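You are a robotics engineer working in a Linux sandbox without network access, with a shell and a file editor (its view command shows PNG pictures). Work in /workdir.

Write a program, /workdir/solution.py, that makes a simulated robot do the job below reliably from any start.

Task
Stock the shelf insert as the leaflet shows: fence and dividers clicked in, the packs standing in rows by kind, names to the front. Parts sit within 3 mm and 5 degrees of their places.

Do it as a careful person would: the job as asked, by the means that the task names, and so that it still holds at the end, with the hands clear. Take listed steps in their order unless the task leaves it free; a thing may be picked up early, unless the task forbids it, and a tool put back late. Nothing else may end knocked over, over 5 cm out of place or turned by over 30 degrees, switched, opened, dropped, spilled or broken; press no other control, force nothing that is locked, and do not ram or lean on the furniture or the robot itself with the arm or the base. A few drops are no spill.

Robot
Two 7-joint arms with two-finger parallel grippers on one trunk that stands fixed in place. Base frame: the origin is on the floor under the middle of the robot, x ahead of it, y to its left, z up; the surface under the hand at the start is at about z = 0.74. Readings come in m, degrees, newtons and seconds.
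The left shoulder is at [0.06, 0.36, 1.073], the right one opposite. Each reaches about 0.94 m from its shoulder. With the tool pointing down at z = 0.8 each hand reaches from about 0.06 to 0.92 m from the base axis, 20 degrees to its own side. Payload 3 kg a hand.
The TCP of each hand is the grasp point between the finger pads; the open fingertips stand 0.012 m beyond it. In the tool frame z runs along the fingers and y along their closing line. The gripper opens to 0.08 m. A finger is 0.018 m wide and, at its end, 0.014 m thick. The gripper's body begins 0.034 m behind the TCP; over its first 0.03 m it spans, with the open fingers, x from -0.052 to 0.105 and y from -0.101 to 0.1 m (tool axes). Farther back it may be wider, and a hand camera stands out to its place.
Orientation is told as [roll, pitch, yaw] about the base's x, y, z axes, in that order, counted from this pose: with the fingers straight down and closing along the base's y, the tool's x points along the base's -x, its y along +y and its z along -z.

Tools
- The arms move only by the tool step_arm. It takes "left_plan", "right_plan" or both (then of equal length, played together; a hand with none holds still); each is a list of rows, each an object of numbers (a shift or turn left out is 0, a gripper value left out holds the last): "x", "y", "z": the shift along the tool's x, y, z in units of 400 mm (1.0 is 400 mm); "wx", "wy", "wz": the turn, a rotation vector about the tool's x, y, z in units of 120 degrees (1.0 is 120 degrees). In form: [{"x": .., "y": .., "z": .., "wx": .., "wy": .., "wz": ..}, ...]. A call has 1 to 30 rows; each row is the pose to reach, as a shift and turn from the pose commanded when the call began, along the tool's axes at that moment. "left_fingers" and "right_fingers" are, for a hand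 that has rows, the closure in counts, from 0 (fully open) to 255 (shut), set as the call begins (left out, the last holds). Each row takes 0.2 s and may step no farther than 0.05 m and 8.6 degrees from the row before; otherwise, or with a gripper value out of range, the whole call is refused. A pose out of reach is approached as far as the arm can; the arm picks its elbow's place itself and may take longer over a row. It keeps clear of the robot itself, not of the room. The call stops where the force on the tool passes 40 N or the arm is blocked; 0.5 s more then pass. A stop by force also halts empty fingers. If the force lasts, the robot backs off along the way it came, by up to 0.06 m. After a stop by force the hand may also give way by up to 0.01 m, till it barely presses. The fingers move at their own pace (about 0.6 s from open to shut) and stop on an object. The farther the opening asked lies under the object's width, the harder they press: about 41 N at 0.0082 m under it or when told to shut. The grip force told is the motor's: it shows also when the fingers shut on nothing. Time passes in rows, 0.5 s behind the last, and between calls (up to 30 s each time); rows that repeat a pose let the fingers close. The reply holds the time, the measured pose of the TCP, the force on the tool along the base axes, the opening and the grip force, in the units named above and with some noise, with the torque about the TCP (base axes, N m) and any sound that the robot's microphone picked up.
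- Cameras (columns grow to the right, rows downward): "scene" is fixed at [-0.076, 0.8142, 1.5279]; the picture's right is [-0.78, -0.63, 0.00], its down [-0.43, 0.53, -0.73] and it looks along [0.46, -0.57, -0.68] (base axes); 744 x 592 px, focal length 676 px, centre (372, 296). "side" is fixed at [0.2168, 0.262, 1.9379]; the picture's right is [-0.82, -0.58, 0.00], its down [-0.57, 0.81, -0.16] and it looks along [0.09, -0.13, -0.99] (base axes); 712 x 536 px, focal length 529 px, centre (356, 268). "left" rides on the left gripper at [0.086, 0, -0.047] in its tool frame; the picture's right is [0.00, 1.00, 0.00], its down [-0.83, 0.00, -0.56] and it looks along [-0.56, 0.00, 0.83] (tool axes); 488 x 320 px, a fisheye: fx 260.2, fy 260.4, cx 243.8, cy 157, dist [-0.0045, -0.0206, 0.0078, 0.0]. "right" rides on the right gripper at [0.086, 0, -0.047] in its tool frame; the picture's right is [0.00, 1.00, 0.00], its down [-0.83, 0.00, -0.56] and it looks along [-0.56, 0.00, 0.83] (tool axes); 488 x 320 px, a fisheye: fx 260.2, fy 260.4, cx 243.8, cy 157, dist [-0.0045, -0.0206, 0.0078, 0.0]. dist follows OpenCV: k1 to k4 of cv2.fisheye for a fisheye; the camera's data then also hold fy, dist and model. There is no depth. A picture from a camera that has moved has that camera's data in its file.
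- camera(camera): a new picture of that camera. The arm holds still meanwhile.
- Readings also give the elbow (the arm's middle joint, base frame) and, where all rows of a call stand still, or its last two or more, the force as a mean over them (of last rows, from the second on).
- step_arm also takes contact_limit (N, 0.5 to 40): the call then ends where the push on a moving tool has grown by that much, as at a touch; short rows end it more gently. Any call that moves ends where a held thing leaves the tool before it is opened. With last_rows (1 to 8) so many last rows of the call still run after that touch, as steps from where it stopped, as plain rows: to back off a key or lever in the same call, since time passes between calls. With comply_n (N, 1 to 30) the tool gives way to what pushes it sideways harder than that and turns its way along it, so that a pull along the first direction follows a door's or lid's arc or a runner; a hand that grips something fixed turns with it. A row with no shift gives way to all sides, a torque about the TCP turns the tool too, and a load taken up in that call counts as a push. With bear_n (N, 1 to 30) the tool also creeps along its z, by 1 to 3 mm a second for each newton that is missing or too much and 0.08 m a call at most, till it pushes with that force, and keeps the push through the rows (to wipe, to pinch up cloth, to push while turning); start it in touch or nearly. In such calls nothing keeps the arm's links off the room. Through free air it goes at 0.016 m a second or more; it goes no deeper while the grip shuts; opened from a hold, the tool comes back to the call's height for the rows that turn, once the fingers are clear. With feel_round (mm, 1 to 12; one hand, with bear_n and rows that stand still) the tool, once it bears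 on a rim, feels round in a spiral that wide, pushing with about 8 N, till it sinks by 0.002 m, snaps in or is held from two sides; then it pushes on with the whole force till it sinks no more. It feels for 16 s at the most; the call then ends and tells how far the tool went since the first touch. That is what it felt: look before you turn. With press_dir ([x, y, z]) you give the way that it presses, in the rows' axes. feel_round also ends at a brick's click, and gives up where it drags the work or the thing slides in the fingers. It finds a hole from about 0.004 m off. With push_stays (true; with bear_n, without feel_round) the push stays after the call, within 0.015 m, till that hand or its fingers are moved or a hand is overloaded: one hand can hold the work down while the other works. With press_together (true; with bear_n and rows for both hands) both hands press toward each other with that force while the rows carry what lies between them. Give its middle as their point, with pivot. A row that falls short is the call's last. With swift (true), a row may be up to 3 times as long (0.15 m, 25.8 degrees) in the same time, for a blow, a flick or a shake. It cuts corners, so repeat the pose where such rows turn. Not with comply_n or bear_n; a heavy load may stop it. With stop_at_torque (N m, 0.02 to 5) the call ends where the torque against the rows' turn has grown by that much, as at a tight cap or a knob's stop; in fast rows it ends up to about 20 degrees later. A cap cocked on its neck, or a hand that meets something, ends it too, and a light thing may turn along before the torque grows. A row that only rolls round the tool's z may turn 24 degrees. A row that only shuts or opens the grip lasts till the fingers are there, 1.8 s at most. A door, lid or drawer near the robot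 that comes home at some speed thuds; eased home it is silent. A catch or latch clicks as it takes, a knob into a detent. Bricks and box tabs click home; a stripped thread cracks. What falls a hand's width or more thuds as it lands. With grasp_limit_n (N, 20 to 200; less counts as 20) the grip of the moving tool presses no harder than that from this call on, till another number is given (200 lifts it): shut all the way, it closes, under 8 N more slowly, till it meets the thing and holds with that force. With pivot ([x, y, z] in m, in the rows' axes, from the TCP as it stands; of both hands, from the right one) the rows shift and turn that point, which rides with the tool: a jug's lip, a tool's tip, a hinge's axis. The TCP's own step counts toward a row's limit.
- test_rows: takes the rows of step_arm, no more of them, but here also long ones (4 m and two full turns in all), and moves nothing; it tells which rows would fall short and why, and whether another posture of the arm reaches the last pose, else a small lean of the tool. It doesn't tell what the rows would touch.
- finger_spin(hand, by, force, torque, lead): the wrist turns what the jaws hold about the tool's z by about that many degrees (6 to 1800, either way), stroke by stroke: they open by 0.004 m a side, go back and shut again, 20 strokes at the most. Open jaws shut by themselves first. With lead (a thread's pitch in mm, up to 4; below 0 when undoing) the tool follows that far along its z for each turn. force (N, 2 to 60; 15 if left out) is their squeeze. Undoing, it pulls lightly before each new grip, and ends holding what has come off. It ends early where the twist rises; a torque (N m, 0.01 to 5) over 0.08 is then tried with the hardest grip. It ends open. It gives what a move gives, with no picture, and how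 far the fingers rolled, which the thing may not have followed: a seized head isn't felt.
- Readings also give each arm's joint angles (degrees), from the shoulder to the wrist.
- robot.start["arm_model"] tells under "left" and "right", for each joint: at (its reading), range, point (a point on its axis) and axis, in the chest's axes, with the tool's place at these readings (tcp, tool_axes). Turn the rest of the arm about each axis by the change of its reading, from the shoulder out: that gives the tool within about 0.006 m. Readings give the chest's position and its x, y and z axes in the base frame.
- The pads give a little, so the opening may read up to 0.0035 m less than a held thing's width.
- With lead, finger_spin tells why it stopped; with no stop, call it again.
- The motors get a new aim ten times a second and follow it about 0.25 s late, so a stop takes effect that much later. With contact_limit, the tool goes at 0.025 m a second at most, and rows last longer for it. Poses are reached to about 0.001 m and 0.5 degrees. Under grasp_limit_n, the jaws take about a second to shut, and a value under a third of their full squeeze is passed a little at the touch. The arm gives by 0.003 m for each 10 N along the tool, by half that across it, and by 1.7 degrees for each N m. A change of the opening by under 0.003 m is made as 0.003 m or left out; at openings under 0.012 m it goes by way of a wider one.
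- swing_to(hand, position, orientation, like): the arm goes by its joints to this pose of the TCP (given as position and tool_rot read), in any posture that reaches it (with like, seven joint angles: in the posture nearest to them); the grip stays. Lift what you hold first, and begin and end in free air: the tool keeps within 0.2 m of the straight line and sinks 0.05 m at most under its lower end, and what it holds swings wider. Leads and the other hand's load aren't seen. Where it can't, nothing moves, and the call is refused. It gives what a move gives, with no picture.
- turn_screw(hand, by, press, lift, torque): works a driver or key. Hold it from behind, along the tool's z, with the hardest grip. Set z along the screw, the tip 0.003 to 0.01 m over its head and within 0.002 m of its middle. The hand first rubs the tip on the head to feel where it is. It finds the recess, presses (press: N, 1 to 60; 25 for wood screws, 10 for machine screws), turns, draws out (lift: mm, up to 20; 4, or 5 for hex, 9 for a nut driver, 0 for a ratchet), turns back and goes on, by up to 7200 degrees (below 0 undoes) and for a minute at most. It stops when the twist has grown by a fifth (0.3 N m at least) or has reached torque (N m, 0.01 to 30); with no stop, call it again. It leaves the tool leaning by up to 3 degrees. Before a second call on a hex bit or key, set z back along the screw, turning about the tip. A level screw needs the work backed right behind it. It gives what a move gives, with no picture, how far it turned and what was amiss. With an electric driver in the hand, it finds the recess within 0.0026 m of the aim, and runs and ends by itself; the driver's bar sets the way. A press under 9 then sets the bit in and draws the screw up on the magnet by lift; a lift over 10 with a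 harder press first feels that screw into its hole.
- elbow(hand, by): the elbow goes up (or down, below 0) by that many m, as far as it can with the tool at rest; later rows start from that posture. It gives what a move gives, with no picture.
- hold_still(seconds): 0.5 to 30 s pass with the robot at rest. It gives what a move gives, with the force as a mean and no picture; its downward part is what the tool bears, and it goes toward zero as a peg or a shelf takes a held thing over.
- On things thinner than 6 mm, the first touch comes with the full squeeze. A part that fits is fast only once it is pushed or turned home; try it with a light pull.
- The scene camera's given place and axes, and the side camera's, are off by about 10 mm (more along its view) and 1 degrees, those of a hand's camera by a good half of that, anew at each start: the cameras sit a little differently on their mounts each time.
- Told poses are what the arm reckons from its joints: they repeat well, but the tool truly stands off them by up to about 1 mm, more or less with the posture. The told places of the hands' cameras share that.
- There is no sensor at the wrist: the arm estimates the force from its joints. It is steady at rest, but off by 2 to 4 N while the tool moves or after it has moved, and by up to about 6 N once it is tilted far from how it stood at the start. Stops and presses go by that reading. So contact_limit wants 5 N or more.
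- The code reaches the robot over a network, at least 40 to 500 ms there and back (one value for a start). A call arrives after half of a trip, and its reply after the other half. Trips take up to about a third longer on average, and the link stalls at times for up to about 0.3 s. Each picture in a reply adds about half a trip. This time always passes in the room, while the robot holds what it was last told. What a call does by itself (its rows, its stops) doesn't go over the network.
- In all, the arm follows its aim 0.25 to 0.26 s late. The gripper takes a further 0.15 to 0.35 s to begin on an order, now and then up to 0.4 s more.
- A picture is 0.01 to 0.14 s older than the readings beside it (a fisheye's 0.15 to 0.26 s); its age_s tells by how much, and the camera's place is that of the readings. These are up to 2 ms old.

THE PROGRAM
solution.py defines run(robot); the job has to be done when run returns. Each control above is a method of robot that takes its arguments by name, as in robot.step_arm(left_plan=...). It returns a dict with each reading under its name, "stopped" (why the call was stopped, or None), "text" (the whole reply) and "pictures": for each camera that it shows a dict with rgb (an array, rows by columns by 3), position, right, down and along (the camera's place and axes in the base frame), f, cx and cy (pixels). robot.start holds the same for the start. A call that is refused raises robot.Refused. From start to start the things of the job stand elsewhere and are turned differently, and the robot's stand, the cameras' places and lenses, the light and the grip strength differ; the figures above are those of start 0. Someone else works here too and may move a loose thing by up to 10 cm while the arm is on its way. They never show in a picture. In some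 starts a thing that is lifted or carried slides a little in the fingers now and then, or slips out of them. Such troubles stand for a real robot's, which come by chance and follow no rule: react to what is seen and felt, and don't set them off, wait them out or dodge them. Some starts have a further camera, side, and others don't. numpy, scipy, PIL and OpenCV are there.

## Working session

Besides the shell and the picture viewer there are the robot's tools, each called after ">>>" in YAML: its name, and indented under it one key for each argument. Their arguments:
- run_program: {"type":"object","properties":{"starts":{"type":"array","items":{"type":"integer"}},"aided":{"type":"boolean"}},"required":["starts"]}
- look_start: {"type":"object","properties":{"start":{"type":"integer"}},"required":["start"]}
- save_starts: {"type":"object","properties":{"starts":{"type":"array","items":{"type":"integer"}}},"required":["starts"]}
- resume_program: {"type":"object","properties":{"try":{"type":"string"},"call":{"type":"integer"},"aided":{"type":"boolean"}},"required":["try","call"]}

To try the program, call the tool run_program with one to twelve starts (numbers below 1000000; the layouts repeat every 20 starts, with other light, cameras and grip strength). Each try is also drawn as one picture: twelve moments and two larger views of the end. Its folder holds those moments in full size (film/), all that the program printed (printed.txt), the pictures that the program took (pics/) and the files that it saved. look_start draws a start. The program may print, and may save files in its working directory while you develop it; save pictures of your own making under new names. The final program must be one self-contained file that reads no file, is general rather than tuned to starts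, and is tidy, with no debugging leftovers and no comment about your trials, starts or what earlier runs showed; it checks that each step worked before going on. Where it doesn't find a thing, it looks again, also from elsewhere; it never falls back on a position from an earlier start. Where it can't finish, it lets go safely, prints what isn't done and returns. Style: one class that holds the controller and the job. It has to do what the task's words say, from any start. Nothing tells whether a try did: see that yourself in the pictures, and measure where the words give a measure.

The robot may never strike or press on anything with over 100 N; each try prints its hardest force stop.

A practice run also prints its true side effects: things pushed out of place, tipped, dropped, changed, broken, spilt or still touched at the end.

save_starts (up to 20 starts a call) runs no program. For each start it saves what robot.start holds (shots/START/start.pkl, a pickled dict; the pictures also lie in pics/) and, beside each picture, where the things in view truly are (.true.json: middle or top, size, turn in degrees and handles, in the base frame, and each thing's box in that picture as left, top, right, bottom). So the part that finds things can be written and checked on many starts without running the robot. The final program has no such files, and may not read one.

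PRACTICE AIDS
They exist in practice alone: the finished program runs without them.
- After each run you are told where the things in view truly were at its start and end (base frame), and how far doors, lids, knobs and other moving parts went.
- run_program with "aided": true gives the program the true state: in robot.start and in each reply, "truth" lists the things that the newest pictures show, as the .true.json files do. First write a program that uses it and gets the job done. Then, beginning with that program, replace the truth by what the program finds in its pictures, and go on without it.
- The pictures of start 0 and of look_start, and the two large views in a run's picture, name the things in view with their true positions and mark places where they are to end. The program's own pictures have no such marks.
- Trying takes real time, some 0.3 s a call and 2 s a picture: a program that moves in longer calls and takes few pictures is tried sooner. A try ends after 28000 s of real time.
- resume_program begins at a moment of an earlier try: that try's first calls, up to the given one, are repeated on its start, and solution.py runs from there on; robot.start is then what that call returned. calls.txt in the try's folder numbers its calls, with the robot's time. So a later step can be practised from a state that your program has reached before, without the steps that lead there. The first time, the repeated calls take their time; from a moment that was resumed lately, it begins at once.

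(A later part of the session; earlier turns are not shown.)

>>> run_program:
  starts: [1060,1062,1063,1065,1068,1069,1070,1072,1073,1074,1077,1079]
  aided: false

```text
start 1060: the program ran to its end; ended at 2639 s after 1389 calls; force stops 1, the hardest at 40 N; side effects: none; picture: runs/039_start1060/film.png
truly, at the start (base frame, m): small day pack middle [0.38, 0.346, 0.779], turned 0.0 degrees; slim liner carton middle [0.635, 0.277, 0.774], turned -178.0 degrees; small night pack middle [0.39, 0.433, 0.779], turned -158.0 degrees; small day pack middle [0.528, 0.418, 0.779], turned -176.0 degrees; slim liner carton middle [0.388, 0.622, 0.774], turned 56.0 degrees; small day pack middle [0.552, 0.487, 0.779], turned -1.0 degrees; small night pack middle [0.314, -0.242, 0.779], turned -3.0 degrees; small day pack middle [0.481, -0.252, 0.779], turned -170.0 degrees; slim liner carton middle [0.342, -0.319, 0.774], turned -176.0 degrees; small day pack middle [0.497, -0.326, 0.779], turned -1.0 degrees; small night pack middle [0.358, -0.407, 0.779], turned 164.0 degrees; slim liner carton middle [0.515, -0.42, 0.774], turned -146.0 degrees; front fence middle [0.591, 0.064, 0.758], turned -90.0 degrees; lane divider middle [0.445, 0.267, 0.745], turned 94.0 degrees; lane divider middle [0.446, -0.178, 0.766], turned -86.0 degrees; shelf insert leaflet middle [0.769, -0.038, 0.873], turned -103.0 degrees
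truly, at the end (base frame, m): small day pack middle [0.449, 0.165, 0.793], turned -91.0 degrees; slim liner carton middle [0.424, -0.065, 0.788], turned -90.0 degrees; small night pack middle [0.45, 0.051, 0.793], turned -90.0 degrees; small day pack middle [0.368, 0.165, 0.793], turned -90.0 degrees; slim liner carton middle [0.475, -0.063, 0.788], turned -90.0 degrees; small day pack middle [0.407, 0.164, 0.793], turned -91.0 degrees; small night pack middle [0.382, 0.051, 0.793], turned -90.0 degrees; small day pack middle [0.533, 0.164, 0.793], turned -89.0 degrees; slim liner carton middle [0.528, -0.064, 0.788], turned -90.0 degrees; small day pack middle [0.491, 0.165, 0.793], turned -90.0 degrees; small night pack middle [0.516, 0.05, 0.793], turned -90.0 degrees; slim liner carton middle [0.374, -0.064, 0.788], turned -90.0 degrees; front fence middle [0.343, 0.05, 0.766], turned -90.0 degrees; lane divider middle [0.453, 0.107, 0.774], turned 90.0 degrees; lane divider middle [0.453, -0.007, 0.774], turned -90.0 degrees
Trouble: the fence slipped out of the fingers.
Trouble: the fence slipped out of the fingers.
Trouble: the fence has moved.
Trouble: the day slipped out of the fingers.
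Trouble: the day slipped out of the fingers.
Trouble: the liner slipped out of the fingers.
fence: 1 of 1 in place.
divider: 2 of 2 in place.
day: 5 of 5 in place.
night: 3 of 3 in place.
liner: 4 of 4 in place.

start 1062: the program ran to its end; ended at 1741 s after 998 calls; force stops 0; side effects: none; picture: runs/039_start1062/film.png
truly, at the start (base frame, m): small day pack middle [0.324, 0.226, 0.779], turned 2.0 degrees; slim liner carton middle [0.62, 0.296, 0.774], turned -6.0 degrees; small night pack middle [0.34, 0.365, 0.779], turned -174.0 degrees; small day pack middle [0.577, 0.376, 0.779], turned -174.0 degrees; slim liner carton middle [0.313, 0.456, 0.774], turned -15.0 degrees; small day pack middle [0.488, 0.47, 0.779], turned -25.0 degrees; small night pack middle [0.312, -0.301, 0.779], turned 0.0 degrees; small day pack middle [0.459, -0.289, 0.779], turned 5.0 degrees; slim liner carton middle [0.336, -0.565, 0.774], turned 9.0 degrees; small day pack middle [0.542, -0.367, 0.779], turned 22.0 degrees; small night pack middle [0.391, -0.401, 0.779], turned -81.0 degrees; slim liner carton middle [0.491, -0.473, 0.774], turned 80.0 degrees; front fence middle [0.6, -0.019, 0.758], turned -89.0 degrees; lane divider middle [0.49, 0.229, 0.766], turned -95.0 degrees; lane divider middle [0.449, -0.209, 0.766], turned -92.0 degrees; shelf insert middle [0.434, 0.0, 0.761], turned -90.0 degrees
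truly, at the end (base frame, m): small day pack middle [0.368, 0.114, 0.793], turned -89.0 degrees; slim liner carton middle [0.423, -0.114, 0.788], turned -90.0 degrees; small night pack middle [0.45, -0.001, 0.793], turned -89.0 degrees; small day pack middle [0.409, 0.113, 0.793], turned -89.0 degrees; slim liner carton middle [0.526, -0.115, 0.788], turned -90.0 degrees; small day pack middle [0.45, 0.115, 0.793], turned -88.0 degrees; small night pack middle [0.383, 0.0, 0.793], turned -90.0 degrees; small day pack middle [0.49, 0.114, 0.793], turned -88.0 degrees; slim liner carton middle [0.476, -0.115, 0.788], turned -90.0 degrees; small day pack middle [0.532, 0.114, 0.793], turned -89.0 degrees; small night pack middle [0.517, 0.001, 0.793], turned -90.0 degrees; slim liner carton middle [0.375, -0.115, 0.788], turned -90.0 degrees; front fence middle [0.343, 0.0, 0.766], turned -90.0 degrees; lane divider middle [0.453, 0.057, 0.774], turned -90.0 degrees; lane divider middle [0.453, -0.057, 0.774], turned -90.0 degrees
The left arm keeps its posture.
Trouble: the insert has moved.
fence: 1 of 1 in place.
divider: 2 of 2 in place.
day: 5 of 5 in place.
night: 3 of 3 in place.
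liner: 4 of 4 in place.

start 1063: the program ran to its end; ended at 1304 s after 766 calls; force stops 0; side effects: none; picture: runs/039_start1063/film.png
truly, at the start (base frame, m): small day pack middle [0.409, 0.335, 0.779], turned -172.0 degrees; slim liner carton middle [0.685, 0.381, 0.774], turned -98.0 degrees; small night pack middle [0.369, 0.457, 0.779], turned -162.0 degrees; small day pack middle [0.527, 0.41, 0.779], turned -83.0 degrees; slim liner carton middle [0.355, 0.585, 0.774], turned -129.0 degrees; small day pack middle [0.609, 0.517, 0.779], turned -20.0 degrees; small night pack middle [0.385, -0.239, 0.779], turned 4.0 degrees; small day pack middle [0.5, -0.236, 0.779], turned 176.0 degrees; slim liner carton middle [0.334, -0.332, 0.774], turned 169.0 degrees; small day pack middle [0.49, -0.326, 0.779], turned -16.0 degrees; small night pack middle [0.381, -0.441, 0.779], turned -165.0 degrees; slim liner carton middle [0.696, -0.24, 0.774], turned 91.0 degrees; front fence middle [0.606, 0.004, 0.758], turned -87.0 degrees; lane divider middle [0.473, 0.27, 0.766], turned -90.0 degrees; lane divider middle [0.423, -0.169, 0.766], turned -97.0 degrees; shelf insert leaflet middle [0.777, 0.071, 0.873], turned -79.0 degrees
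truly, at the end (base frame, m): small day pack middle [0.367, 0.164, 0.793], turned -90.0 degrees; slim liner carton middle [0.475, -0.064, 0.788], turned -90.0 degrees; small night pack middle [0.449, 0.051, 0.793], turned -89.0 degrees; small day pack middle [0.409, 0.165, 0.793], turned -89.0 degrees; slim liner carton middle [0.526, -0.065, 0.788], turned -90.0 degrees; small day pack middle [0.45, 0.165, 0.793], turned -89.0 degrees; small night pack middle [0.382, 0.05, 0.793], turned -90.0 degrees; small day pack middle [0.492, 0.164, 0.793], turned -89.0 degrees; slim liner carton middle [0.373, -0.063, 0.788], turned -90.0 degrees; small day pack middle [0.533, 0.165, 0.793], turned -89.0 degrees; small night pack middle [0.518, 0.051, 0.793], turned -90.0 degrees; slim liner carton middle [0.424, -0.064, 0.788], turned -90.0 degrees; front fence middle [0.343, 0.05, 0.766], turned -90.0 degrees; lane divider middle [0.453, 0.107, 0.774], turned -90.0 degrees; lane divider middle [0.453, -0.007, 0.774], turned 90.0 degrees
fence: 1 of 1 in place.
divider: 2 of 2 in place.
day: 5 of 5 in place.
night: 3 of 3 in place.
liner: 4 of 4 in place.

start 1065: the program ran to its end; ended at 1341 s after 817 calls; force stops 0; side effects: none; picture: runs/039_start1065/film.png
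truly, at the start (base frame, m): small day pack middle [0.394, 0.328, 0.779], turned 13.0 degrees; slim liner carton middle [0.647, 0.318, 0.774], turned -103.0 degrees; small night pack middle [0.359, 0.408, 0.779], turned -172.0 degrees; small day pack middle [0.507, 0.408, 0.779], turned -174.0 degrees; slim liner carton middle [0.321, 0.555, 0.774], turned 82.0 degrees; small day pack middle [0.433, 0.503, 0.779], turned 171.0 degrees; small night pack middle [0.37, -0.289, 0.779], turned -31.0 degrees; small day pack middle [0.501, -0.245, 0.779], turned -156.0 degrees; slim liner carton middle [0.619, -0.5, 0.774], turned 17.0 degrees; small day pack middle [0.59, -0.33, 0.779], turned 0.0 degrees; small night pack middle [0.385, -0.389, 0.779], turned -176.0 degrees; slim liner carton middle [0.685, -0.196, 0.774], turned -24.0 degrees; front fence middle [0.623, 0.056, 0.758], turned -94.0 degrees; lane divider middle [0.414, 0.259, 0.766], turned -94.0 degrees; lane divider middle [0.362, -0.154, 0.766], turned -94.0 degrees; shelf insert middle [0.435, 0.05, 0.761], turned -90.0 degrees
truly, at the end (base frame, m): small day pack middle [0.368, 0.163, 0.793], turned -89.0 degrees; slim liner carton middle [0.425, -0.063, 0.788], turned -91.0 degrees; small night pack middle [0.451, 0.05, 0.793], turned -89.0 degrees; small day pack middle [0.409, 0.163, 0.793], turned -90.0 degrees; slim liner carton middle [0.526, -0.064, 0.788], turned -90.0 degrees; small day pack middle [0.45, 0.165, 0.793], turned -89.0 degrees; small night pack middle [0.382, 0.05, 0.793], turned -90.0 degrees; small day pack middle [0.491, 0.164, 0.793], turned -88.0 degrees; slim liner carton middle [0.476, -0.064, 0.788], turned -91.0 degrees; small day pack middle [0.531, 0.165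, 0.793], turned -89.0 degrees; small night pack middle [0.517, 0.051, 0.793], turned -89.0 degrees; slim liner carton middle [0.373, -0.065, 0.788], turned -90.0 degrees; front fence middle [0.343, 0.05, 0.766], turned -90.0 degrees; lane divider middle [0.453, 0.107, 0.774], turned -90.0 degrees; lane divider middle [0.453, -0.007, 0.774], turned 90.0 degrees
fence: 1 of 1 in place.
divider: 2 of 2 in place.
day: 5 of 5 in place.
night: 3 of 3 in place.
liner: 4 of 4 in place.

start 1068: the program ran to its end; ended at 2360 s after 1143 calls; force stops 0; side effects: none; picture: runs/039_start1068/film.png
truly, at the start (base frame, m): small day pack middle [0.336, 0.282, 0.779], turned 6.0 degrees; slim liner carton middle [0.534, 0.542, 0.774], turned -173.0 degrees; small night pack middle [0.364, 0.38, 0.779], turned -158.0 degrees; small day pack middle [0.511, 0.307, 0.779], turned -151.0 degrees; slim liner carton middle [0.5, 0.427, 0.774], turned 21.0 degrees; small day pack middle [0.64, 0.413, 0.779], turned -23.0 degrees; small night pack middle [0.332, -0.299, 0.779], turned 8.0 degrees; small day pack middle [0.473, -0.275, 0.779], turned 179.0 degrees; slim liner carton middle [0.273, -0.413, 0.774], turned 91.0 degrees; small day pack middle [0.477, -0.396, 0.779], turned -179.0 degrees; small night pack middle [0.372, -0.466, 0.779], turned 175.0 degrees; slim liner carton middle [0.729, -0.4, 0.774], turned -47.0 degrees; front fence middle [0.616, -0.086, 0.758], turned -93.0 degrees; lane divider middle [0.458, 0.214, 0.766], turned -86.0 degrees; lane divider middle [0.475, -0.213, 0.766], turned -84.0 degrees; shelf insert leaflet middle [0.779, 0.1, 0.873], turned -82.0 degrees
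truly, at the end (base frame, m): small day pack middle [0.368, 0.114, 0.793], turned -90.0 degrees; slim liner carton middle [0.527, -0.115, 0.788], turned -90.0 degrees; small night pack middle [0.449, 0.0, 0.793], turned -90.0 degrees; small day pack middle [0.533, 0.114, 0.793], turned -90.0 degrees; slim liner carton middle [0.476, -0.114, 0.788], turned -90.0 degrees; small day pack middle [0.409, 0.115, 0.793], turned -89.0 degrees; small night pack middle [0.383, 0.001, 0.793], turned -90.0 degrees; small day pack middle [0.451, 0.114, 0.793], turned -89.0 degrees; slim liner carton middle [0.372, -0.113, 0.788], turned -90.0 degrees; small day pack middle [0.491, 0.114, 0.793], turned -89.0 degrees; small night pack middle [0.517, 0.001, 0.793], turned -90.0 degrees; slim liner carton middle [0.424, -0.115, 0.788], turned -90.0 degrees; front fence middle [0.343, 0.0, 0.766], turned -90.0 degrees; lane divider middle [0.453, 0.057, 0.774], turned -90.0 degrees; lane divider middle [0.453, -0.057, 0.774], turned -90.0 degrees
Trouble: the day slipped out of the fingers.
Trouble: the liner slipped out of the fingers.
Trouble: the liner slipped out of the fingers.
Trouble: there is no way to take the liner.
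fence: 1 of 1 in place.
divider: 2 of 2 in place.
day: 5 of 5 in place.
night: 3 of 3 in place.
liner: 4 of 4 in place.

start 1069: the program ran to its end; ended at 1273 s after 734 calls; force stops 0; side effects: none; picture: runs/039_start1069/film.png
truly, at the start (base frame, m): small day pack middle [0.466, 0.269, 0.779], turned 8.0 degrees; slim liner carton middle [0.611, 0.238, 0.774], turned 0.0 degrees; small night pack middle [0.482, 0.353, 0.779], turned -171.0 degrees; small day pack middle [0.652, 0.303, 0.779], turned 171.0 degrees; slim liner carton middle [0.447, 0.529, 0.774], turned 83.0 degrees; small day pack middle [0.613, 0.43, 0.779], turned 21.0 degrees; small night pack middle [0.492, -0.337, 0.779], turned 10.0 degrees; small day pack middle [0.635, -0.355, 0.779], turned 162.0 degrees; slim liner carton middle [0.625, -0.608, 0.774], turned -156.0 degrees; small day pack middle [0.663, -0.448, 0.779], turned 178.0 degrees; small night pack middle [0.461, -0.575, 0.779], turned 86.0 degrees; slim liner carton middle [0.534, -0.452, 0.774], turned -33.0 degrees; front fence middle [0.713, 0.028, 0.758], turned -84.0 degrees; lane divider middle [0.522, 0.171, 0.766], turned -92.0 degrees; lane divider middle [0.545, -0.272, 0.766], turned -92.0 degrees; shelf insert middle [0.534, -0.05, 0.761], turned -90.0 degrees
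truly, at the end (base frame, m): small day pack middle [0.468, 0.065, 0.793], turned -90.0 degrees; slim liner carton middle [0.524, -0.164, 0.788], turned -90.0 degrees; small night pack middle [0.55, -0.049, 0.793], turned -90.0 degrees; small day pack middle [0.509, 0.064, 0.793], turned -89.0 degrees; slim liner carton middle [0.628, -0.164, 0.788], turned -91.0 degrees; small day pack middle [0.55, 0.064, 0.793], turned -89.0 degrees; small night pack middle [0.482, -0.05, 0.793], turned -90.0 degrees; small day pack middle [0.59, 0.064, 0.793], turned -89.0 degrees; slim liner carton middle [0.575, -0.163, 0.788], turned -92.0 degrees; small day pack middle [0.633, 0.065, 0.793], turned -89.0 degrees; small night pack middle [0.617, -0.049, 0.793], turned -90.0 degrees; slim liner carton middle [0.473, -0.165, 0.788], turned -90.0 degrees; front fence middle [0.443, -0.05, 0.766], turned -90.0 degrees; lane divider middle [0.553, 0.007, 0.774], turned -90.0 degrees; lane divider middle [0.553, -0.107, 0.774], turned -90.0 degrees
fence: 1 of 1 in place.
divider: 2 of 2 in place.
day: 5 of 5 in place.
night: 3 of 3 in place.
liner: 4 of 4 in place.

start 1070: the program ran to its end; ended at 1482 s after 903 calls; force stops 0; side effects: none; picture: runs/039_start1070/film.png
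truly, at the start (base frame, m): small day pack middle [0.353, 0.321, 0.779], turned -12.0 degrees; slim liner carton middle [0.492, 0.33, 0.774], turned 0.0 degrees; small night pack middle [0.322, 0.418, 0.779], turned 163.0 degrees; small day pack middle [0.482, 0.399, 0.779], turned 168.0 degrees; slim liner carton middle [0.335, 0.528, 0.774], turned 178.0 degrees; small day pack middle [0.637, 0.397, 0.779], turned -1.0 degrees; small night pack middle [0.358, -0.235, 0.779], turned -1.0 degrees; small day pack middle [0.574, -0.219, 0.779], turned -155.0 degrees; slim liner carton middle [0.291, -0.474, 0.774], turned 88.0 degrees; small day pack middle [0.532, -0.312, 0.779], turned -26.0 degrees; small night pack middle [0.405, -0.405, 0.779], turned -16.0 degrees; slim liner carton middle [0.527, -0.46, 0.774], turned 161.0 degrees; front fence middle [0.616, 0.092, 0.758], turned -82.0 degrees; lane divider middle [0.413, 0.26, 0.766], turned -95.0 degrees; lane divider middle [0.432, -0.155, 0.766], turned -88.0 degrees; shelf insert middle [0.435, 0.05, 0.761], turned -90.0 degrees
truly, at the end (base frame, m): small day pack middle [0.369, 0.164, 0.793], turned -88.0 degrees; slim liner carton middle [0.372, -0.064, 0.788], turned -90.0 degrees; small night pack middle [0.45, 0.05, 0.793], turned -90.0 degrees; small day pack middle [0.409, 0.165, 0.793], turned -90.0 degrees; slim liner carton middle [0.526, -0.066, 0.788], turned -90.0 degrees; small day pack middle [0.45, 0.163, 0.793], turned -89.0 degrees; small night pack middle [0.382, 0.05, 0.793], turned -90.0 degrees; small day pack middle [0.492, 0.164, 0.793], turned -89.0 degrees; slim liner carton middle [0.475, -0.065, 0.788], turned -90.0 degrees; small day pack middle [0.531, 0.164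, 0.793], turned -89.0 degrees; small night pack middle [0.516, 0.051, 0.793], turned -89.0 degrees; slim liner carton middle [0.425, -0.065, 0.788], turned -90.0 degrees; front fence middle [0.343, 0.05, 0.766], turned -90.0 degrees; lane divider middle [0.453, 0.107, 0.774], turned -90.0 degrees; lane divider middle [0.453, -0.007, 0.774], turned 90.0 degrees
fence: 1 of 1 in place.
divider: 2 of 2 in place.
day: 5 of 5 in place.
night: 3 of 3 in place.
liner: 4 of 4 in place.

start 1072: the program ran to its end; ended at 1534 s after 946 calls; force stops 0; side effects: none; picture: runs/039_start1072/film.png
truly, at the start (base frame, m): small day pack middle [0.353, 0.223, 0.779], turned 3.0 degrees; slim liner carton middle [0.483, 0.247, 0.774], turned 150.0 degrees; small night pack middle [0.362, 0.322, 0.779], turned 180.0 degrees; small day pack middle [0.61, 0.288, 0.779], turned 167.0 degrees; slim liner carton middle [0.489, 0.371, 0.774], turned 60.0 degrees; small day pack middle [0.62, 0.411, 0.779], turned 21.0 degrees; small night pack middle [0.323, -0.335, 0.779], turned 6.0 degrees; small day pack middle [0.524, -0.353, 0.779], turned -164.0 degrees; slim liner carton middle [0.38, -0.428, 0.774], turned 173.0 degrees; small day pack middle [0.519, -0.43, 0.779], turned -11.0 degrees; small night pack middle [0.452, -0.536, 0.779], turned 140.0 degrees; slim liner carton middle [0.592, -0.575, 0.774], turned -86.0 degrees; front fence middle [0.594, -0.034, 0.758], turned -86.0 degrees; lane divider middle [0.438, 0.166, 0.766], turned -95.0 degrees; lane divider middle [0.461, -0.273, 0.766], turned -89.0 degrees; shelf insert leaflet middle [0.791, -0.002, 0.873], turned -108.0 degrees
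truly, at the end (base frame, m): small day pack middle [0.368, 0.065, 0.793], turned -89.0 degrees; slim liner carton middle [0.425, -0.165, 0.788], turned -90.0 degrees; small night pack middle [0.451, -0.05, 0.793], turned -90.0 degrees; small day pack middle [0.41, 0.064, 0.793], turned -89.0 degrees; slim liner carton middle [0.526, -0.164, 0.788], turned -90.0 degrees; small day pack middle [0.451, 0.066, 0.793], turned -89.0 degrees; small night pack middle [0.384, -0.051, 0.793], turned -90.0 degrees; small day pack middle [0.491, 0.065, 0.793], turned -89.0 degrees; slim liner carton middle [0.373, -0.165, 0.788], turned -90.0 degrees; small day pack middle [0.532, 0.064, 0.793], turned -89.0 degrees; small night pack middle [0.517, -0.05, 0.793], turned -91.0 degrees; slim liner carton middle [0.476, -0.164, 0.788], turned -90.0 degrees; front fence middle [0.343, -0.05, 0.766], turned -90.0 degrees; lane divider middle [0.453, 0.007, 0.774], turned 90.0 degrees; lane divider middle [0.453, -0.107, 0.774], turned -90.0 degrees
fence: 1 of 1 in place.
divider: 2 of 2 in place.
day: 5 of 5 in place.
night: 3 of 3 in place.
liner: 4 of 4 in place.

start 1073: the program ran to its end; ended at 1330 s after 1451 calls; force stops 0; side effects: none; picture: runs/039_start1073/film.png
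truly, at the start (base frame, m): small day pack middle [0.386, 0.224, 0.779], turned -3.0 degrees; slim liner carton middle [0.321, -0.012, 0.774], turned -90.0 degrees; small night pack middle [0.397, 0.307, 0.779], turned 6.0 degrees; small day pack middle [0.566, 0.328, 0.779], turned 175.0 degrees; slim liner carton middle [0.386, 0.415, 0.774], turned 91.0 degrees; small day pack middle [0.689, 0.292, 0.779], turned 11.0 degrees; small night pack middle [0.395, -0.326, 0.779], turned 1.0 degrees; small day pack middle [0.546, -0.347, 0.779], turned -177.0 degrees; slim liner carton middle [0.485, -0.432, 0.774], turned -156.0 degrees; small day pack middle [0.621, -0.436, 0.779], turned -13.0 degrees; small night pack middle [0.416, -0.546, 0.779], turned -158.0 degrees; slim liner carton middle [0.637, -0.58, 0.774], turned -82.0 degrees; front fence middle [0.661, -0.091, 0.758], turned -86.0 degrees; lane divider middle [0.488, 0.173, 0.766], turned -87.0 degrees; lane divider middle [0.51, -0.269, 0.766], turned -88.0 degrees; shelf insert leaflet middle [0.826, 0.001, 0.873], turned -96.0 degrees
truly, at the end (base frame, m): small day pack middle [0.417, 0.064, 0.793], turned -90.0 degrees; slim liner carton middle [0.321, -0.012, 0.774], turned -90.0 degrees; small night pack middle [0.397, 0.307, 0.779], turned 6.0 degrees; small day pack middle [0.571, 0.387, 0.757], turned -179.0 degrees; slim liner carton middle [0.386, 0.415, 0.774], turned 91.0 degrees; small day pack middle [0.737, -0.267, 0.779], turned 144.0 degrees; small night pack middle [0.395, -0.326, 0.779], turned 1.0 degrees; small day pack middle [0.459, 0.063, 0.793], turned -88.0 degrees; slim liner carton middle [0.485, -0.432, 0.774], turned -156.0 degrees; small day pack middle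 [0.609, -0.492, 0.757], turned 36.0 degrees; small night pack middle [0.416, -0.546, 0.779], turned -158.0 degrees; slim liner carton middle [0.638, -0.59, 0.774], turned -85.0 degrees; front fence middle [0.393, -0.05, 0.766], turned -90.0 degrees; lane divider middle [0.503, 0.007, 0.774], turned 90.0 degrees; lane divider middle [0.503, -0.107, 0.774], turned -90.0 degrees
Trouble: the day slipped out of the fingers.
Trouble: the day slipped out of the fingers.
Trouble: the day slipped out of the fingers.
Trouble: the day slipped out of the fingers.
Trouble: the right arm fell short: out of reach.
The right arm keeps its posture.
The right arm keeps its posture.
Trouble: there is no room to set the day down.
The right arm keeps its posture.
The right arm keeps its posture.
Trouble: there is no room to set the day down.
The right arm keeps its posture.
The right arm keeps its posture.
Trouble: there is no room to set the day down.
The right arm keeps its posture.
The right arm keeps its posture.
Trouble: there is no room to set the day down.
The right arm keeps its posture.
The right arm keeps its posture.
Trouble: there is no room to set the day down.
The right arm keeps its posture.
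The right arm keeps its posture.
Trouble: there is no room to set the day down.
The right arm keeps its posture.
The right arm keeps its posture.
Trouble: there is no room to set the day down.
The right arm keeps its posture.
The right arm keeps its posture.
Trouble: there is no room to set the day down.
The right arm keeps its posture.
The right arm keeps its posture.
Trouble: there is no room to set the day down.
The right arm keeps its posture.
The right arm keeps its posture.
Trouble: there is no room to set the day down.
The right arm keeps its posture.
The right arm keeps its posture.
Trouble: there is no room to set the day down.
The right arm keeps its posture.
The right arm keeps its posture.
Trouble: there is no room to set the day down.
The right arm keeps its posture.
The right arm keeps its posture.
Trouble: there is no room to set the day down.
fence: 1 of 1 in place.
divider: 2 of 2 in place.
day: 2 of 5 in place; the rest is not done.
night: 0 of 3 in place; the rest is not done.
liner: 0 of 4 in place; the rest is not done.

start 1074: the program ran to its end; ended at 1693 s after 998 calls; force stops 0; side effects: none; picture: runs/039_start1074/film.png
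truly, at the start (base frame, m): small day pack middle [0.333, 0.248, 0.779], turned -174.0 degrees; slim liner carton middle [0.605, 0.293, 0.774], turned 0.0 degrees; small night pack middle [0.37, 0.397, 0.779], turned 21.0 degrees; small day pack middle [0.461, 0.293, 0.779], turned 166.0 degrees; slim liner carton middle [0.349, 0.579, 0.774], turned -140.0 degrees; small day pack middle [0.613, 0.42, 0.779], turned 20.0 degrees; small night pack middle [0.345, -0.284, 0.779], turned -176.0 degrees; small day pack middle [0.479, -0.283, 0.779], turned -172.0 degrees; slim liner carton middle [0.626, -0.396, 0.774], turned -13.0 degrees; small day pack middle [0.487, -0.371, 0.779], turned -10.0 degrees; small night pack middle [0.34, -0.457, 0.779], turned 168.0 degrees; slim liner carton middle [0.489, -0.507, 0.774], turned -154.0 degrees; front fence middle [0.595, -0.08, 0.758], turned -89.0 degrees; lane divider middle [0.503, 0.205, 0.766], turned -91.0 degrees; lane divider middle [0.469, -0.212, 0.766], turned -91.0 degrees; shelf insert middle [0.434, 0.0, 0.761], turned -90.0 degrees
truly, at the end (base frame, m): small day pack middle [0.368, 0.113, 0.793], turned -90.0 degrees; slim liner carton middle [0.476, -0.114, 0.788], turned -90.0 degrees; small night pack middle [0.383, 0.0, 0.793], turned -90.0 degrees; small day pack middle [0.409, 0.115, 0.793], turned -90.0 degrees; slim liner carton middle [0.527, -0.114, 0.788], turned -90.0 degrees; small day pack middle [0.449, 0.114, 0.793], turned -89.0 degrees; small night pack middle [0.519, -0.001, 0.793], turned -90.0 degrees; small day pack middle [0.492, 0.114, 0.793], turned -88.0 degrees; slim liner carton middle [0.374, -0.114, 0.788], turned -90.0 degrees; small day pack middle [0.532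, 0.115, 0.793], turned -89.0 degrees; small night pack middle [0.451, 0.0, 0.793], turned -91.0 degrees; slim liner carton middle [0.424, -0.115, 0.788], turned -90.0 degrees; front fence middle [0.343, 0.0, 0.766], turned -90.0 degrees; lane divider middle [0.453, 0.057, 0.774], turned -90.0 degrees; lane divider middle [0.453, -0.057, 0.774], turned -90.0 degrees
Trouble: the divider slipped out of the fingers.
Trouble: the night slipped out of the fingers.
fence: 1 of 1 in place.
divider: 2 of 2 in place.
day: 5 of 5 in place.
night: 3 of 3 in place.
liner: 4 of 4 in place.

start 1077: the program ran to its end; ended at 2141 s after 1250 calls; force stops 0; side effects: none; picture: runs/039_start1077/film.png
truly, at the start (base frame, m): small day pack middle [0.389, 0.283, 0.779], turned -19.0 degrees; slim liner carton middle [0.59, 0.278, 0.774], turned 7.0 degrees; small night pack middle [0.419, 0.412, 0.779], turned 161.0 degrees; small day pack middle [0.606, 0.376, 0.779], turned 167.0 degrees; slim liner carton middle [0.468, 0.548, 0.774], turned 131.0 degrees; small day pack middle [0.625, 0.474, 0.779], turned 11.0 degrees; small night pack middle [0.377, -0.293, 0.779], turned 0.0 degrees; small day pack middle [0.569, -0.306, 0.779], turned -180.0 degrees; slim liner carton middle [0.41, -0.377, 0.774], turned 176.0 degrees; small day pack middle [0.61, -0.404, 0.779], turned 20.0 degrees; small night pack middle [0.385, -0.484, 0.779], turned 139.0 degrees; slim liner carton middle [0.623, -0.523, 0.774], turned -82.0 degrees; front fence middle [0.689, -0.063, 0.758], turned -94.0 degrees; lane divider middle [0.495, 0.214, 0.766], turned -91.0 degrees; lane divider middle [0.515, -0.217, 0.766], turned -86.0 degrees; shelf insert middle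 [0.484, 0.0, 0.761], turned -90.0 degrees
truly, at the end (base frame, m): small day pack middle [0.54, 0.114, 0.793], turned -90.0 degrees; slim liner carton middle [0.475, -0.114, 0.788], turned -91.0 degrees; small night pack middle [0.5, 0.0, 0.793], turned -91.0 degrees; small day pack middle [0.583, 0.114, 0.793], turned -90.0 degrees; slim liner carton middle [0.577, -0.114, 0.788], turned -90.0 degrees; small day pack middle [0.418, 0.115, 0.793], turned -89.0 degrees; small night pack middle [0.433, -0.001, 0.793], turned -90.0 degrees; small day pack middle [0.459, 0.113, 0.793], turned -89.0 degrees; slim liner carton middle [0.423, -0.116, 0.788], turned -90.0 degrees; small day pack middle [0.499, 0.114, 0.793], turned -89.0 degrees; small night pack middle [0.569, -0.001, 0.793], turned -90.0 degrees; slim liner carton middle [0.526, -0.114, 0.788], turned -90.0 degrees; front fence middle [0.393, 0.0, 0.766], turned -90.0 degrees; lane divider middle [0.503, 0.057, 0.774], turned -90.0 degrees; lane divider middle [0.503, -0.057, 0.774], turned -90.0 degrees
Trouble: the day slipped out of the fingers.
Trouble: the day slipped out of the fingers.
Trouble: the day slipped out of the fingers.
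fence: 1 of 1 in place.
divider: 2 of 2 in place.
day: 5 of 5 in place.
night: 3 of 3 in place.
liner: 4 of 4 in place.

start 1079: the program ran to its end; ended at 1282 s after 775 calls; force stops 0; side effects: none; picture: runs/039_start1079/film.png
truly, at the start (base frame, m): small day pack middle [0.434, 0.291, 0.779], turned 0.0 degrees; slim liner carton middle [0.633, 0.282, 0.774], turned 6.0 degrees; small night pack middle [0.442, 0.386, 0.779], turned 178.0 degrees; small day pack middle [0.58, 0.362, 0.779], turned 171.0 degrees; slim liner carton middle [0.585, 0.51, 0.774], turned -53.0 degrees; small day pack middle [0.712, 0.431, 0.779], turned -22.0 degrees; small night pack middle [0.429, -0.286, 0.779], turned 147.0 degrees; small day pack middle [0.607, -0.275, 0.779], turned -168.0 degrees; slim liner carton middle [0.452, -0.521, 0.774], turned 107.0 degrees; small day pack middle [0.59, -0.4, 0.779], turned 1.0 degrees; small night pack middle [0.579, -0.502, 0.779], turned 163.0 degrees; slim liner carton middle [0.743, -0.261, 0.774], turned 35.0 degrees; front fence middle [0.712, -0.011, 0.758], turned -85.0 degrees; lane divider middle [0.573, 0.223, 0.766], turned -86.0 degrees; lane divider middle [0.544, -0.208, 0.766], turned -90.0 degrees; shelf insert middle [0.534, 0.0, 0.761], turned -90.0 degrees
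truly, at the end (base frame, m): small day pack middle [0.468, 0.115, 0.793], turned -89.0 degrees; slim liner carton middle [0.524, -0.114, 0.788], turned -91.0 degrees; small night pack middle [0.551, 0.001, 0.793], turned -90.0 degrees; small day pack middle [0.51, 0.113, 0.793], turned -89.0 degrees; slim liner carton middle [0.626, -0.114, 0.788], turned -90.0 degrees; small day pack middle [0.551, 0.114, 0.793], turned -89.0 degrees; small night pack middle [0.482, 0.001, 0.793], turned -90.0 degrees; small day pack middle [0.592, 0.115, 0.793], turned -89.0 degrees; slim liner carton middle [0.576, -0.115, 0.788], turned -90.0 degrees; small day pack middle [0.633, 0.113, 0.793], turned -89.0 degrees; small night pack middle [0.617, 0.0, 0.793], turned -90.0 degrees; slim liner carton middle [0.474, -0.114, 0.788], turned -90.0 degrees; front fence middle [0.443, 0.0, 0.766], turned -90.0 degrees; lane divider middle [0.553, 0.057, 0.774], turned -90.0 degrees; lane divider middle [0.553, -0.057, 0.774], turned -90.0 degrees
fence: 1 of 1 in place.
divider: 2 of 2 in place.
day: 5 of 5 in place.
night: 3 of 3 in place.
liner: 4 of 4 in place.
```

```bash
cd /workdir && cmp solution.py final_038.py && echo same; wc -l solution.py; python3 -m py_compile solution.py && echo compiles; ls runs | tail -15; ls runs/039_start1073; tail -30 runs/039_start1073/printed.txt; grep -n "open(\|np.load\|pickle\|truth\|imwrite" solution.py
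```

```text
same
1872 solution.py
compiles
036_start1054
037_start1054
038_start1054
039_start1060
039_start1062
039_start1063
039_start1065
039_start1068
039_start1069
039_start1070
039_start1072
039_start1073
039_start1074
039_start1077
039_start1079
calls.txt
film
film.png
pics
printed.txt
solution.py
Trouble: there is no room to set the day down.
The right arm keeps its posture.
The right arm keeps its posture.
Trouble: there is no room to set the day down.
The right arm keeps its posture.
The right arm keeps its posture.
Trouble: there is no room to set the day down.
The right arm keeps its posture.
The right arm keeps its posture.
Trouble: there is no room to set the day down.
The right arm keeps its posture.
The right arm keeps its posture.
Trouble: there is no room to set the day down.
The right arm keeps its posture.
The right arm keeps its posture.
Trouble: there is no room to set the day down.
The right arm keeps its posture.
The right arm keeps its posture.
Trouble: there is no room to set the day down.
The right arm keeps its posture.
The right arm keeps its posture.
Trouble: there is no room to set the day down.
The right arm keeps its posture.
The right arm keeps its posture.
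Trouble: there is no room to set the day down.
fence: 1 of 1 in place.
divider: 2 of 2 in place.
day: 2 of 5 in place; the rest is not done.
night: 0 of 3 in place; the rest is not done.
liner: 0 of 4 in place; the rest is not done.
```

View /workdir/runs/039_start1073/film.png

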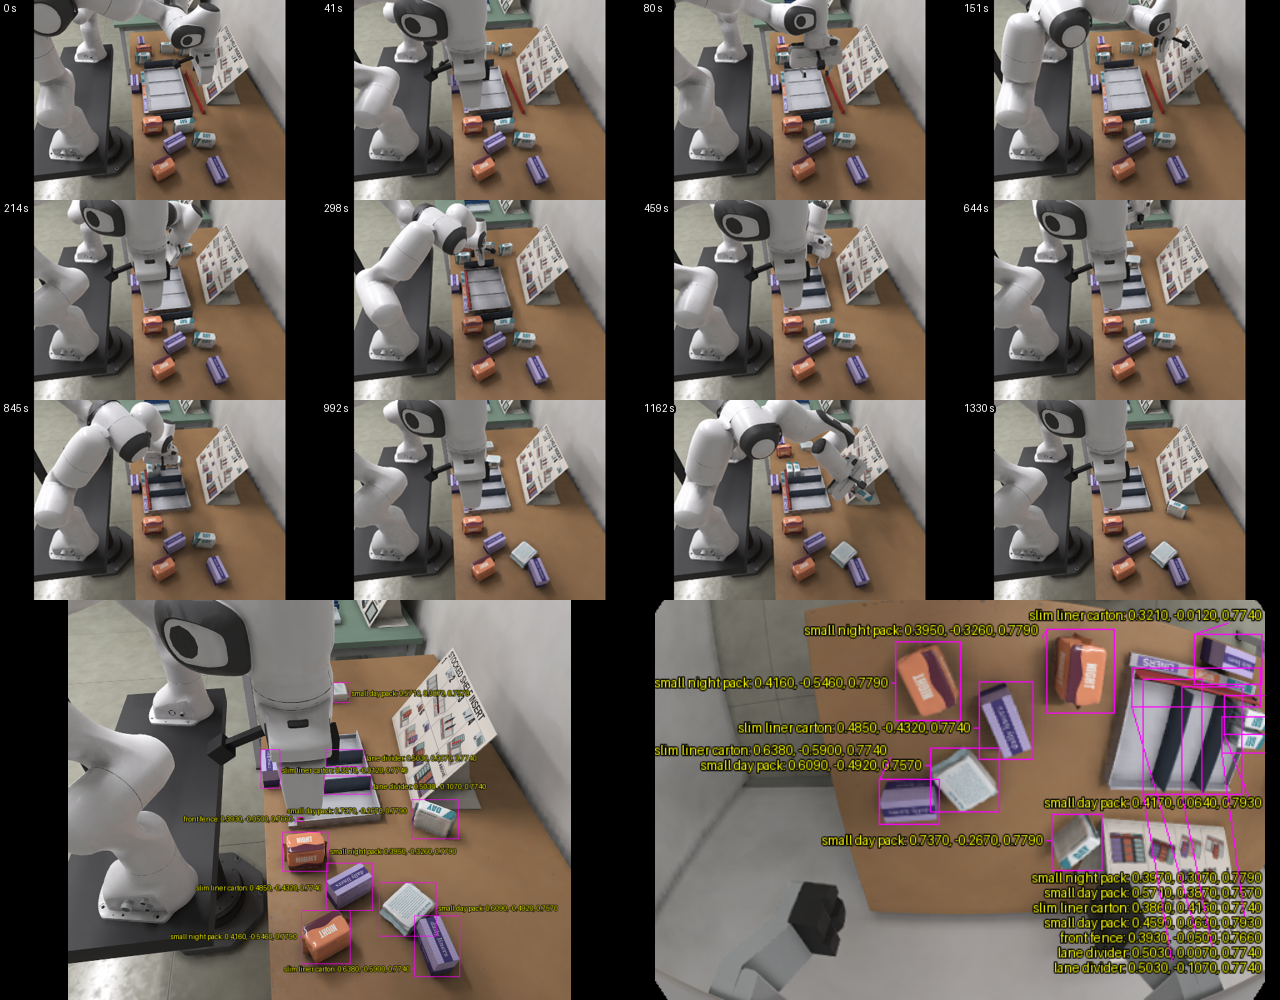

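```bash
cd /workdir; for d in runs/039_start*; do echo "== $d  $(cmp -s $d/solution.py solution.py && echo same-build)  slips: $(grep -ci 'slip' $d/printed.txt)"; sort $d/printed.txt | uniq -c | sort -rn | head -14; done; echo; uniq runs/039_start1073/printed.txt | head -24; tail -25 runs/039_start1073/calls.txt | cut -c1-220
```

```text
== runs/039_start1060  same-build  slips: 5
      2 Trouble: the fence slipped out of the fingers.
      2 Trouble: the day slipped out of the fingers.
      1 night: 3 of 3 in place.
      1 liner: 4 of 4 in place.
      1 fence: 1 of 1 in place.
      1 divider: 2 of 2 in place.
      1 day: 5 of 5 in place.
      1 Trouble: the liner slipped out of the fingers.
      1 Trouble: the fence has moved.
== runs/039_start1062  same-build  slips: 0
      1 night: 3 of 3 in place.
      1 liner: 4 of 4 in place.
      1 fence: 1 of 1 in place.
      1 divider: 2 of 2 in place.
      1 day: 5 of 5 in place.
      1 Trouble: the insert has moved.
      1 The left arm keeps its posture.
== runs/039_start1063  same-build  slips: 0
      1 night: 3 of 3 in place.
      1 liner: 4 of 4 in place.
      1 fence: 1 of 1 in place.
      1 divider: 2 of 2 in place.
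      1 day: 5 of 5 in place.
== runs/039_start1065  same-build  slips: 0
      1 night: 3 of 3 in place.
      1 liner: 4 of 4 in place.
      1 fence: 1 of 1 in place.
      1 divider: 2 of 2 in place.
      1 day: 5 of 5 in place.
== runs/039_start1068  same-build  slips: 3
      2 Trouble: the liner slipped out of the fingers.
      1 night: 3 of 3 in place.
      1 liner: 4 of 4 in place.
      1 fence: 1 of 1 in place.
      1 divider: 2 of 2 in place.
      1 day: 5 of 5 in place.
      1 Trouble: there is no way to take the liner.
      1 Trouble: the day slipped out of the fingers.
== runs/039_start1069  same-build  slips: 0
      1 night: 3 of 3 in place.
      1 liner: 4 of 4 in place.
      1 fence: 1 of 1 in place.
      1 divider: 2 of 2 in place.
      1 day: 5 of 5 in place.
== runs/039_start1070  same-build  slips: 0
      1 night: 3 of 3 in place.
      1 liner: 4 of 4 in place.
      1 fence: 1 of 1 in place.
      1 divider: 2 of 2 in place.
      1 day: 5 of 5 in place.
== runs/039_start1072  same-build  slips: 0
      1 night: 3 of 3 in place.
      1 liner: 4 of 4 in place.
      1 fence: 1 of 1 in place.
      1 divider: 2 of 2 in place.
      1 day: 5 of 5 in place.
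== runs/039_start1073  same-build  slips: 4
     26 The right arm keeps its posture.
     13 Trouble: there is no room to set the day down.
      4 Trouble: the day slipped out of the fingers.
      1 night: 0 of 3 in place; the rest is not done.
      1 liner: 0 of 4 in place; the rest is not done.
      1 fence: 1 of 1 in place.
      1 divider: 2 of 2 in place.
      1 day: 2 of 5 in place; the rest is not done.
      1 Trouble: the right arm fell short: out of reach.
== runs/039_start1074  same-build  slips: 2
      1 night: 3 of 3 in place.
      1 liner: 4 of 4 in place.
      1 fence: 1 of 1 in place.
      1 divider: 2 of 2 in place.
      1 day: 5 of 5 in place.
      1 Trouble: the night slipped out of the fingers.
      1 Trouble: the divider slipped out of the fingers.
== runs/039_start1077  same-build  slips: 3
      3 Trouble: the day slipped out of the fingers.
      1 night: 3 of 3 in place.
      1 liner: 4 of 4 in place.
      1 fence: 1 of 1 in place.
      1 divider: 2 of 2 in place.
      1 day: 5 of 5 in place.
== runs/039_start1079  same-build  slips: 0
      1 night: 3 of 3 in place.
      1 liner: 4 of 4 in place.
      1 fence: 1 of 1 in place.
      1 divider: 2 of 2 in place.
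      1 day: 5 of 5 in place.

Trouble: the day slipped out of the fingers.
Trouble: the right arm fell short: out of reach.
The right arm keeps its posture.
Trouble: there is no room to set the day down.
The right arm keeps its posture.
Trouble: there is no room to set the day down.
The right arm keeps its posture.
Trouble: there is no room to set the day down.
The right arm keeps its posture.
Trouble: there is no room to set the day down.
The right arm keeps its posture.
Trouble: there is no room to set the day down.
The right arm keeps its posture.
Trouble: there is no room to set the day down.
The right arm keeps its posture.
Trouble: there is no room to set the day down.
The right arm keeps its posture.
Trouble: there is no room to set the day down.
The right arm keeps its posture.
Trouble: there is no room to set the day down.
The right arm keeps its posture.
Trouble: there is no room to set the day down.
The right arm keeps its posture.
Trouble: there is no room to set the day down.
1401 1305.1 s test_rows
1402 1305.4 s test_rows
1403 1305.7 s test_rows
1404 1306.0 s test_rows
1405 1306.4 s test_rows
1406 1306.6 s test_rows
1407 1306.9 s test_rows
1408 1307.2 s test_rows
1409 1307.4 s test_rows
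1410 1307.8 s test_rows
1411 1308.1 s test_rows
1412 1308.5 s test_rows
1413 1308.8 s test_rows
1414 1309.0 s test_rows
1415 1309.3 s test_rows
1416 1309.5 s test_rows
1417 1309.7 s test_rows
1418 1310.0 s test_rows
1419 1316.1 s step_arm
1420 1317.6 s step_arm
1421 1319.2 s step_arm
1422 1319.5 s test_rows
1423 1326.7 s step_arm
1424 1327.8 s step_arm
1425 1330.2 s swing_to
```

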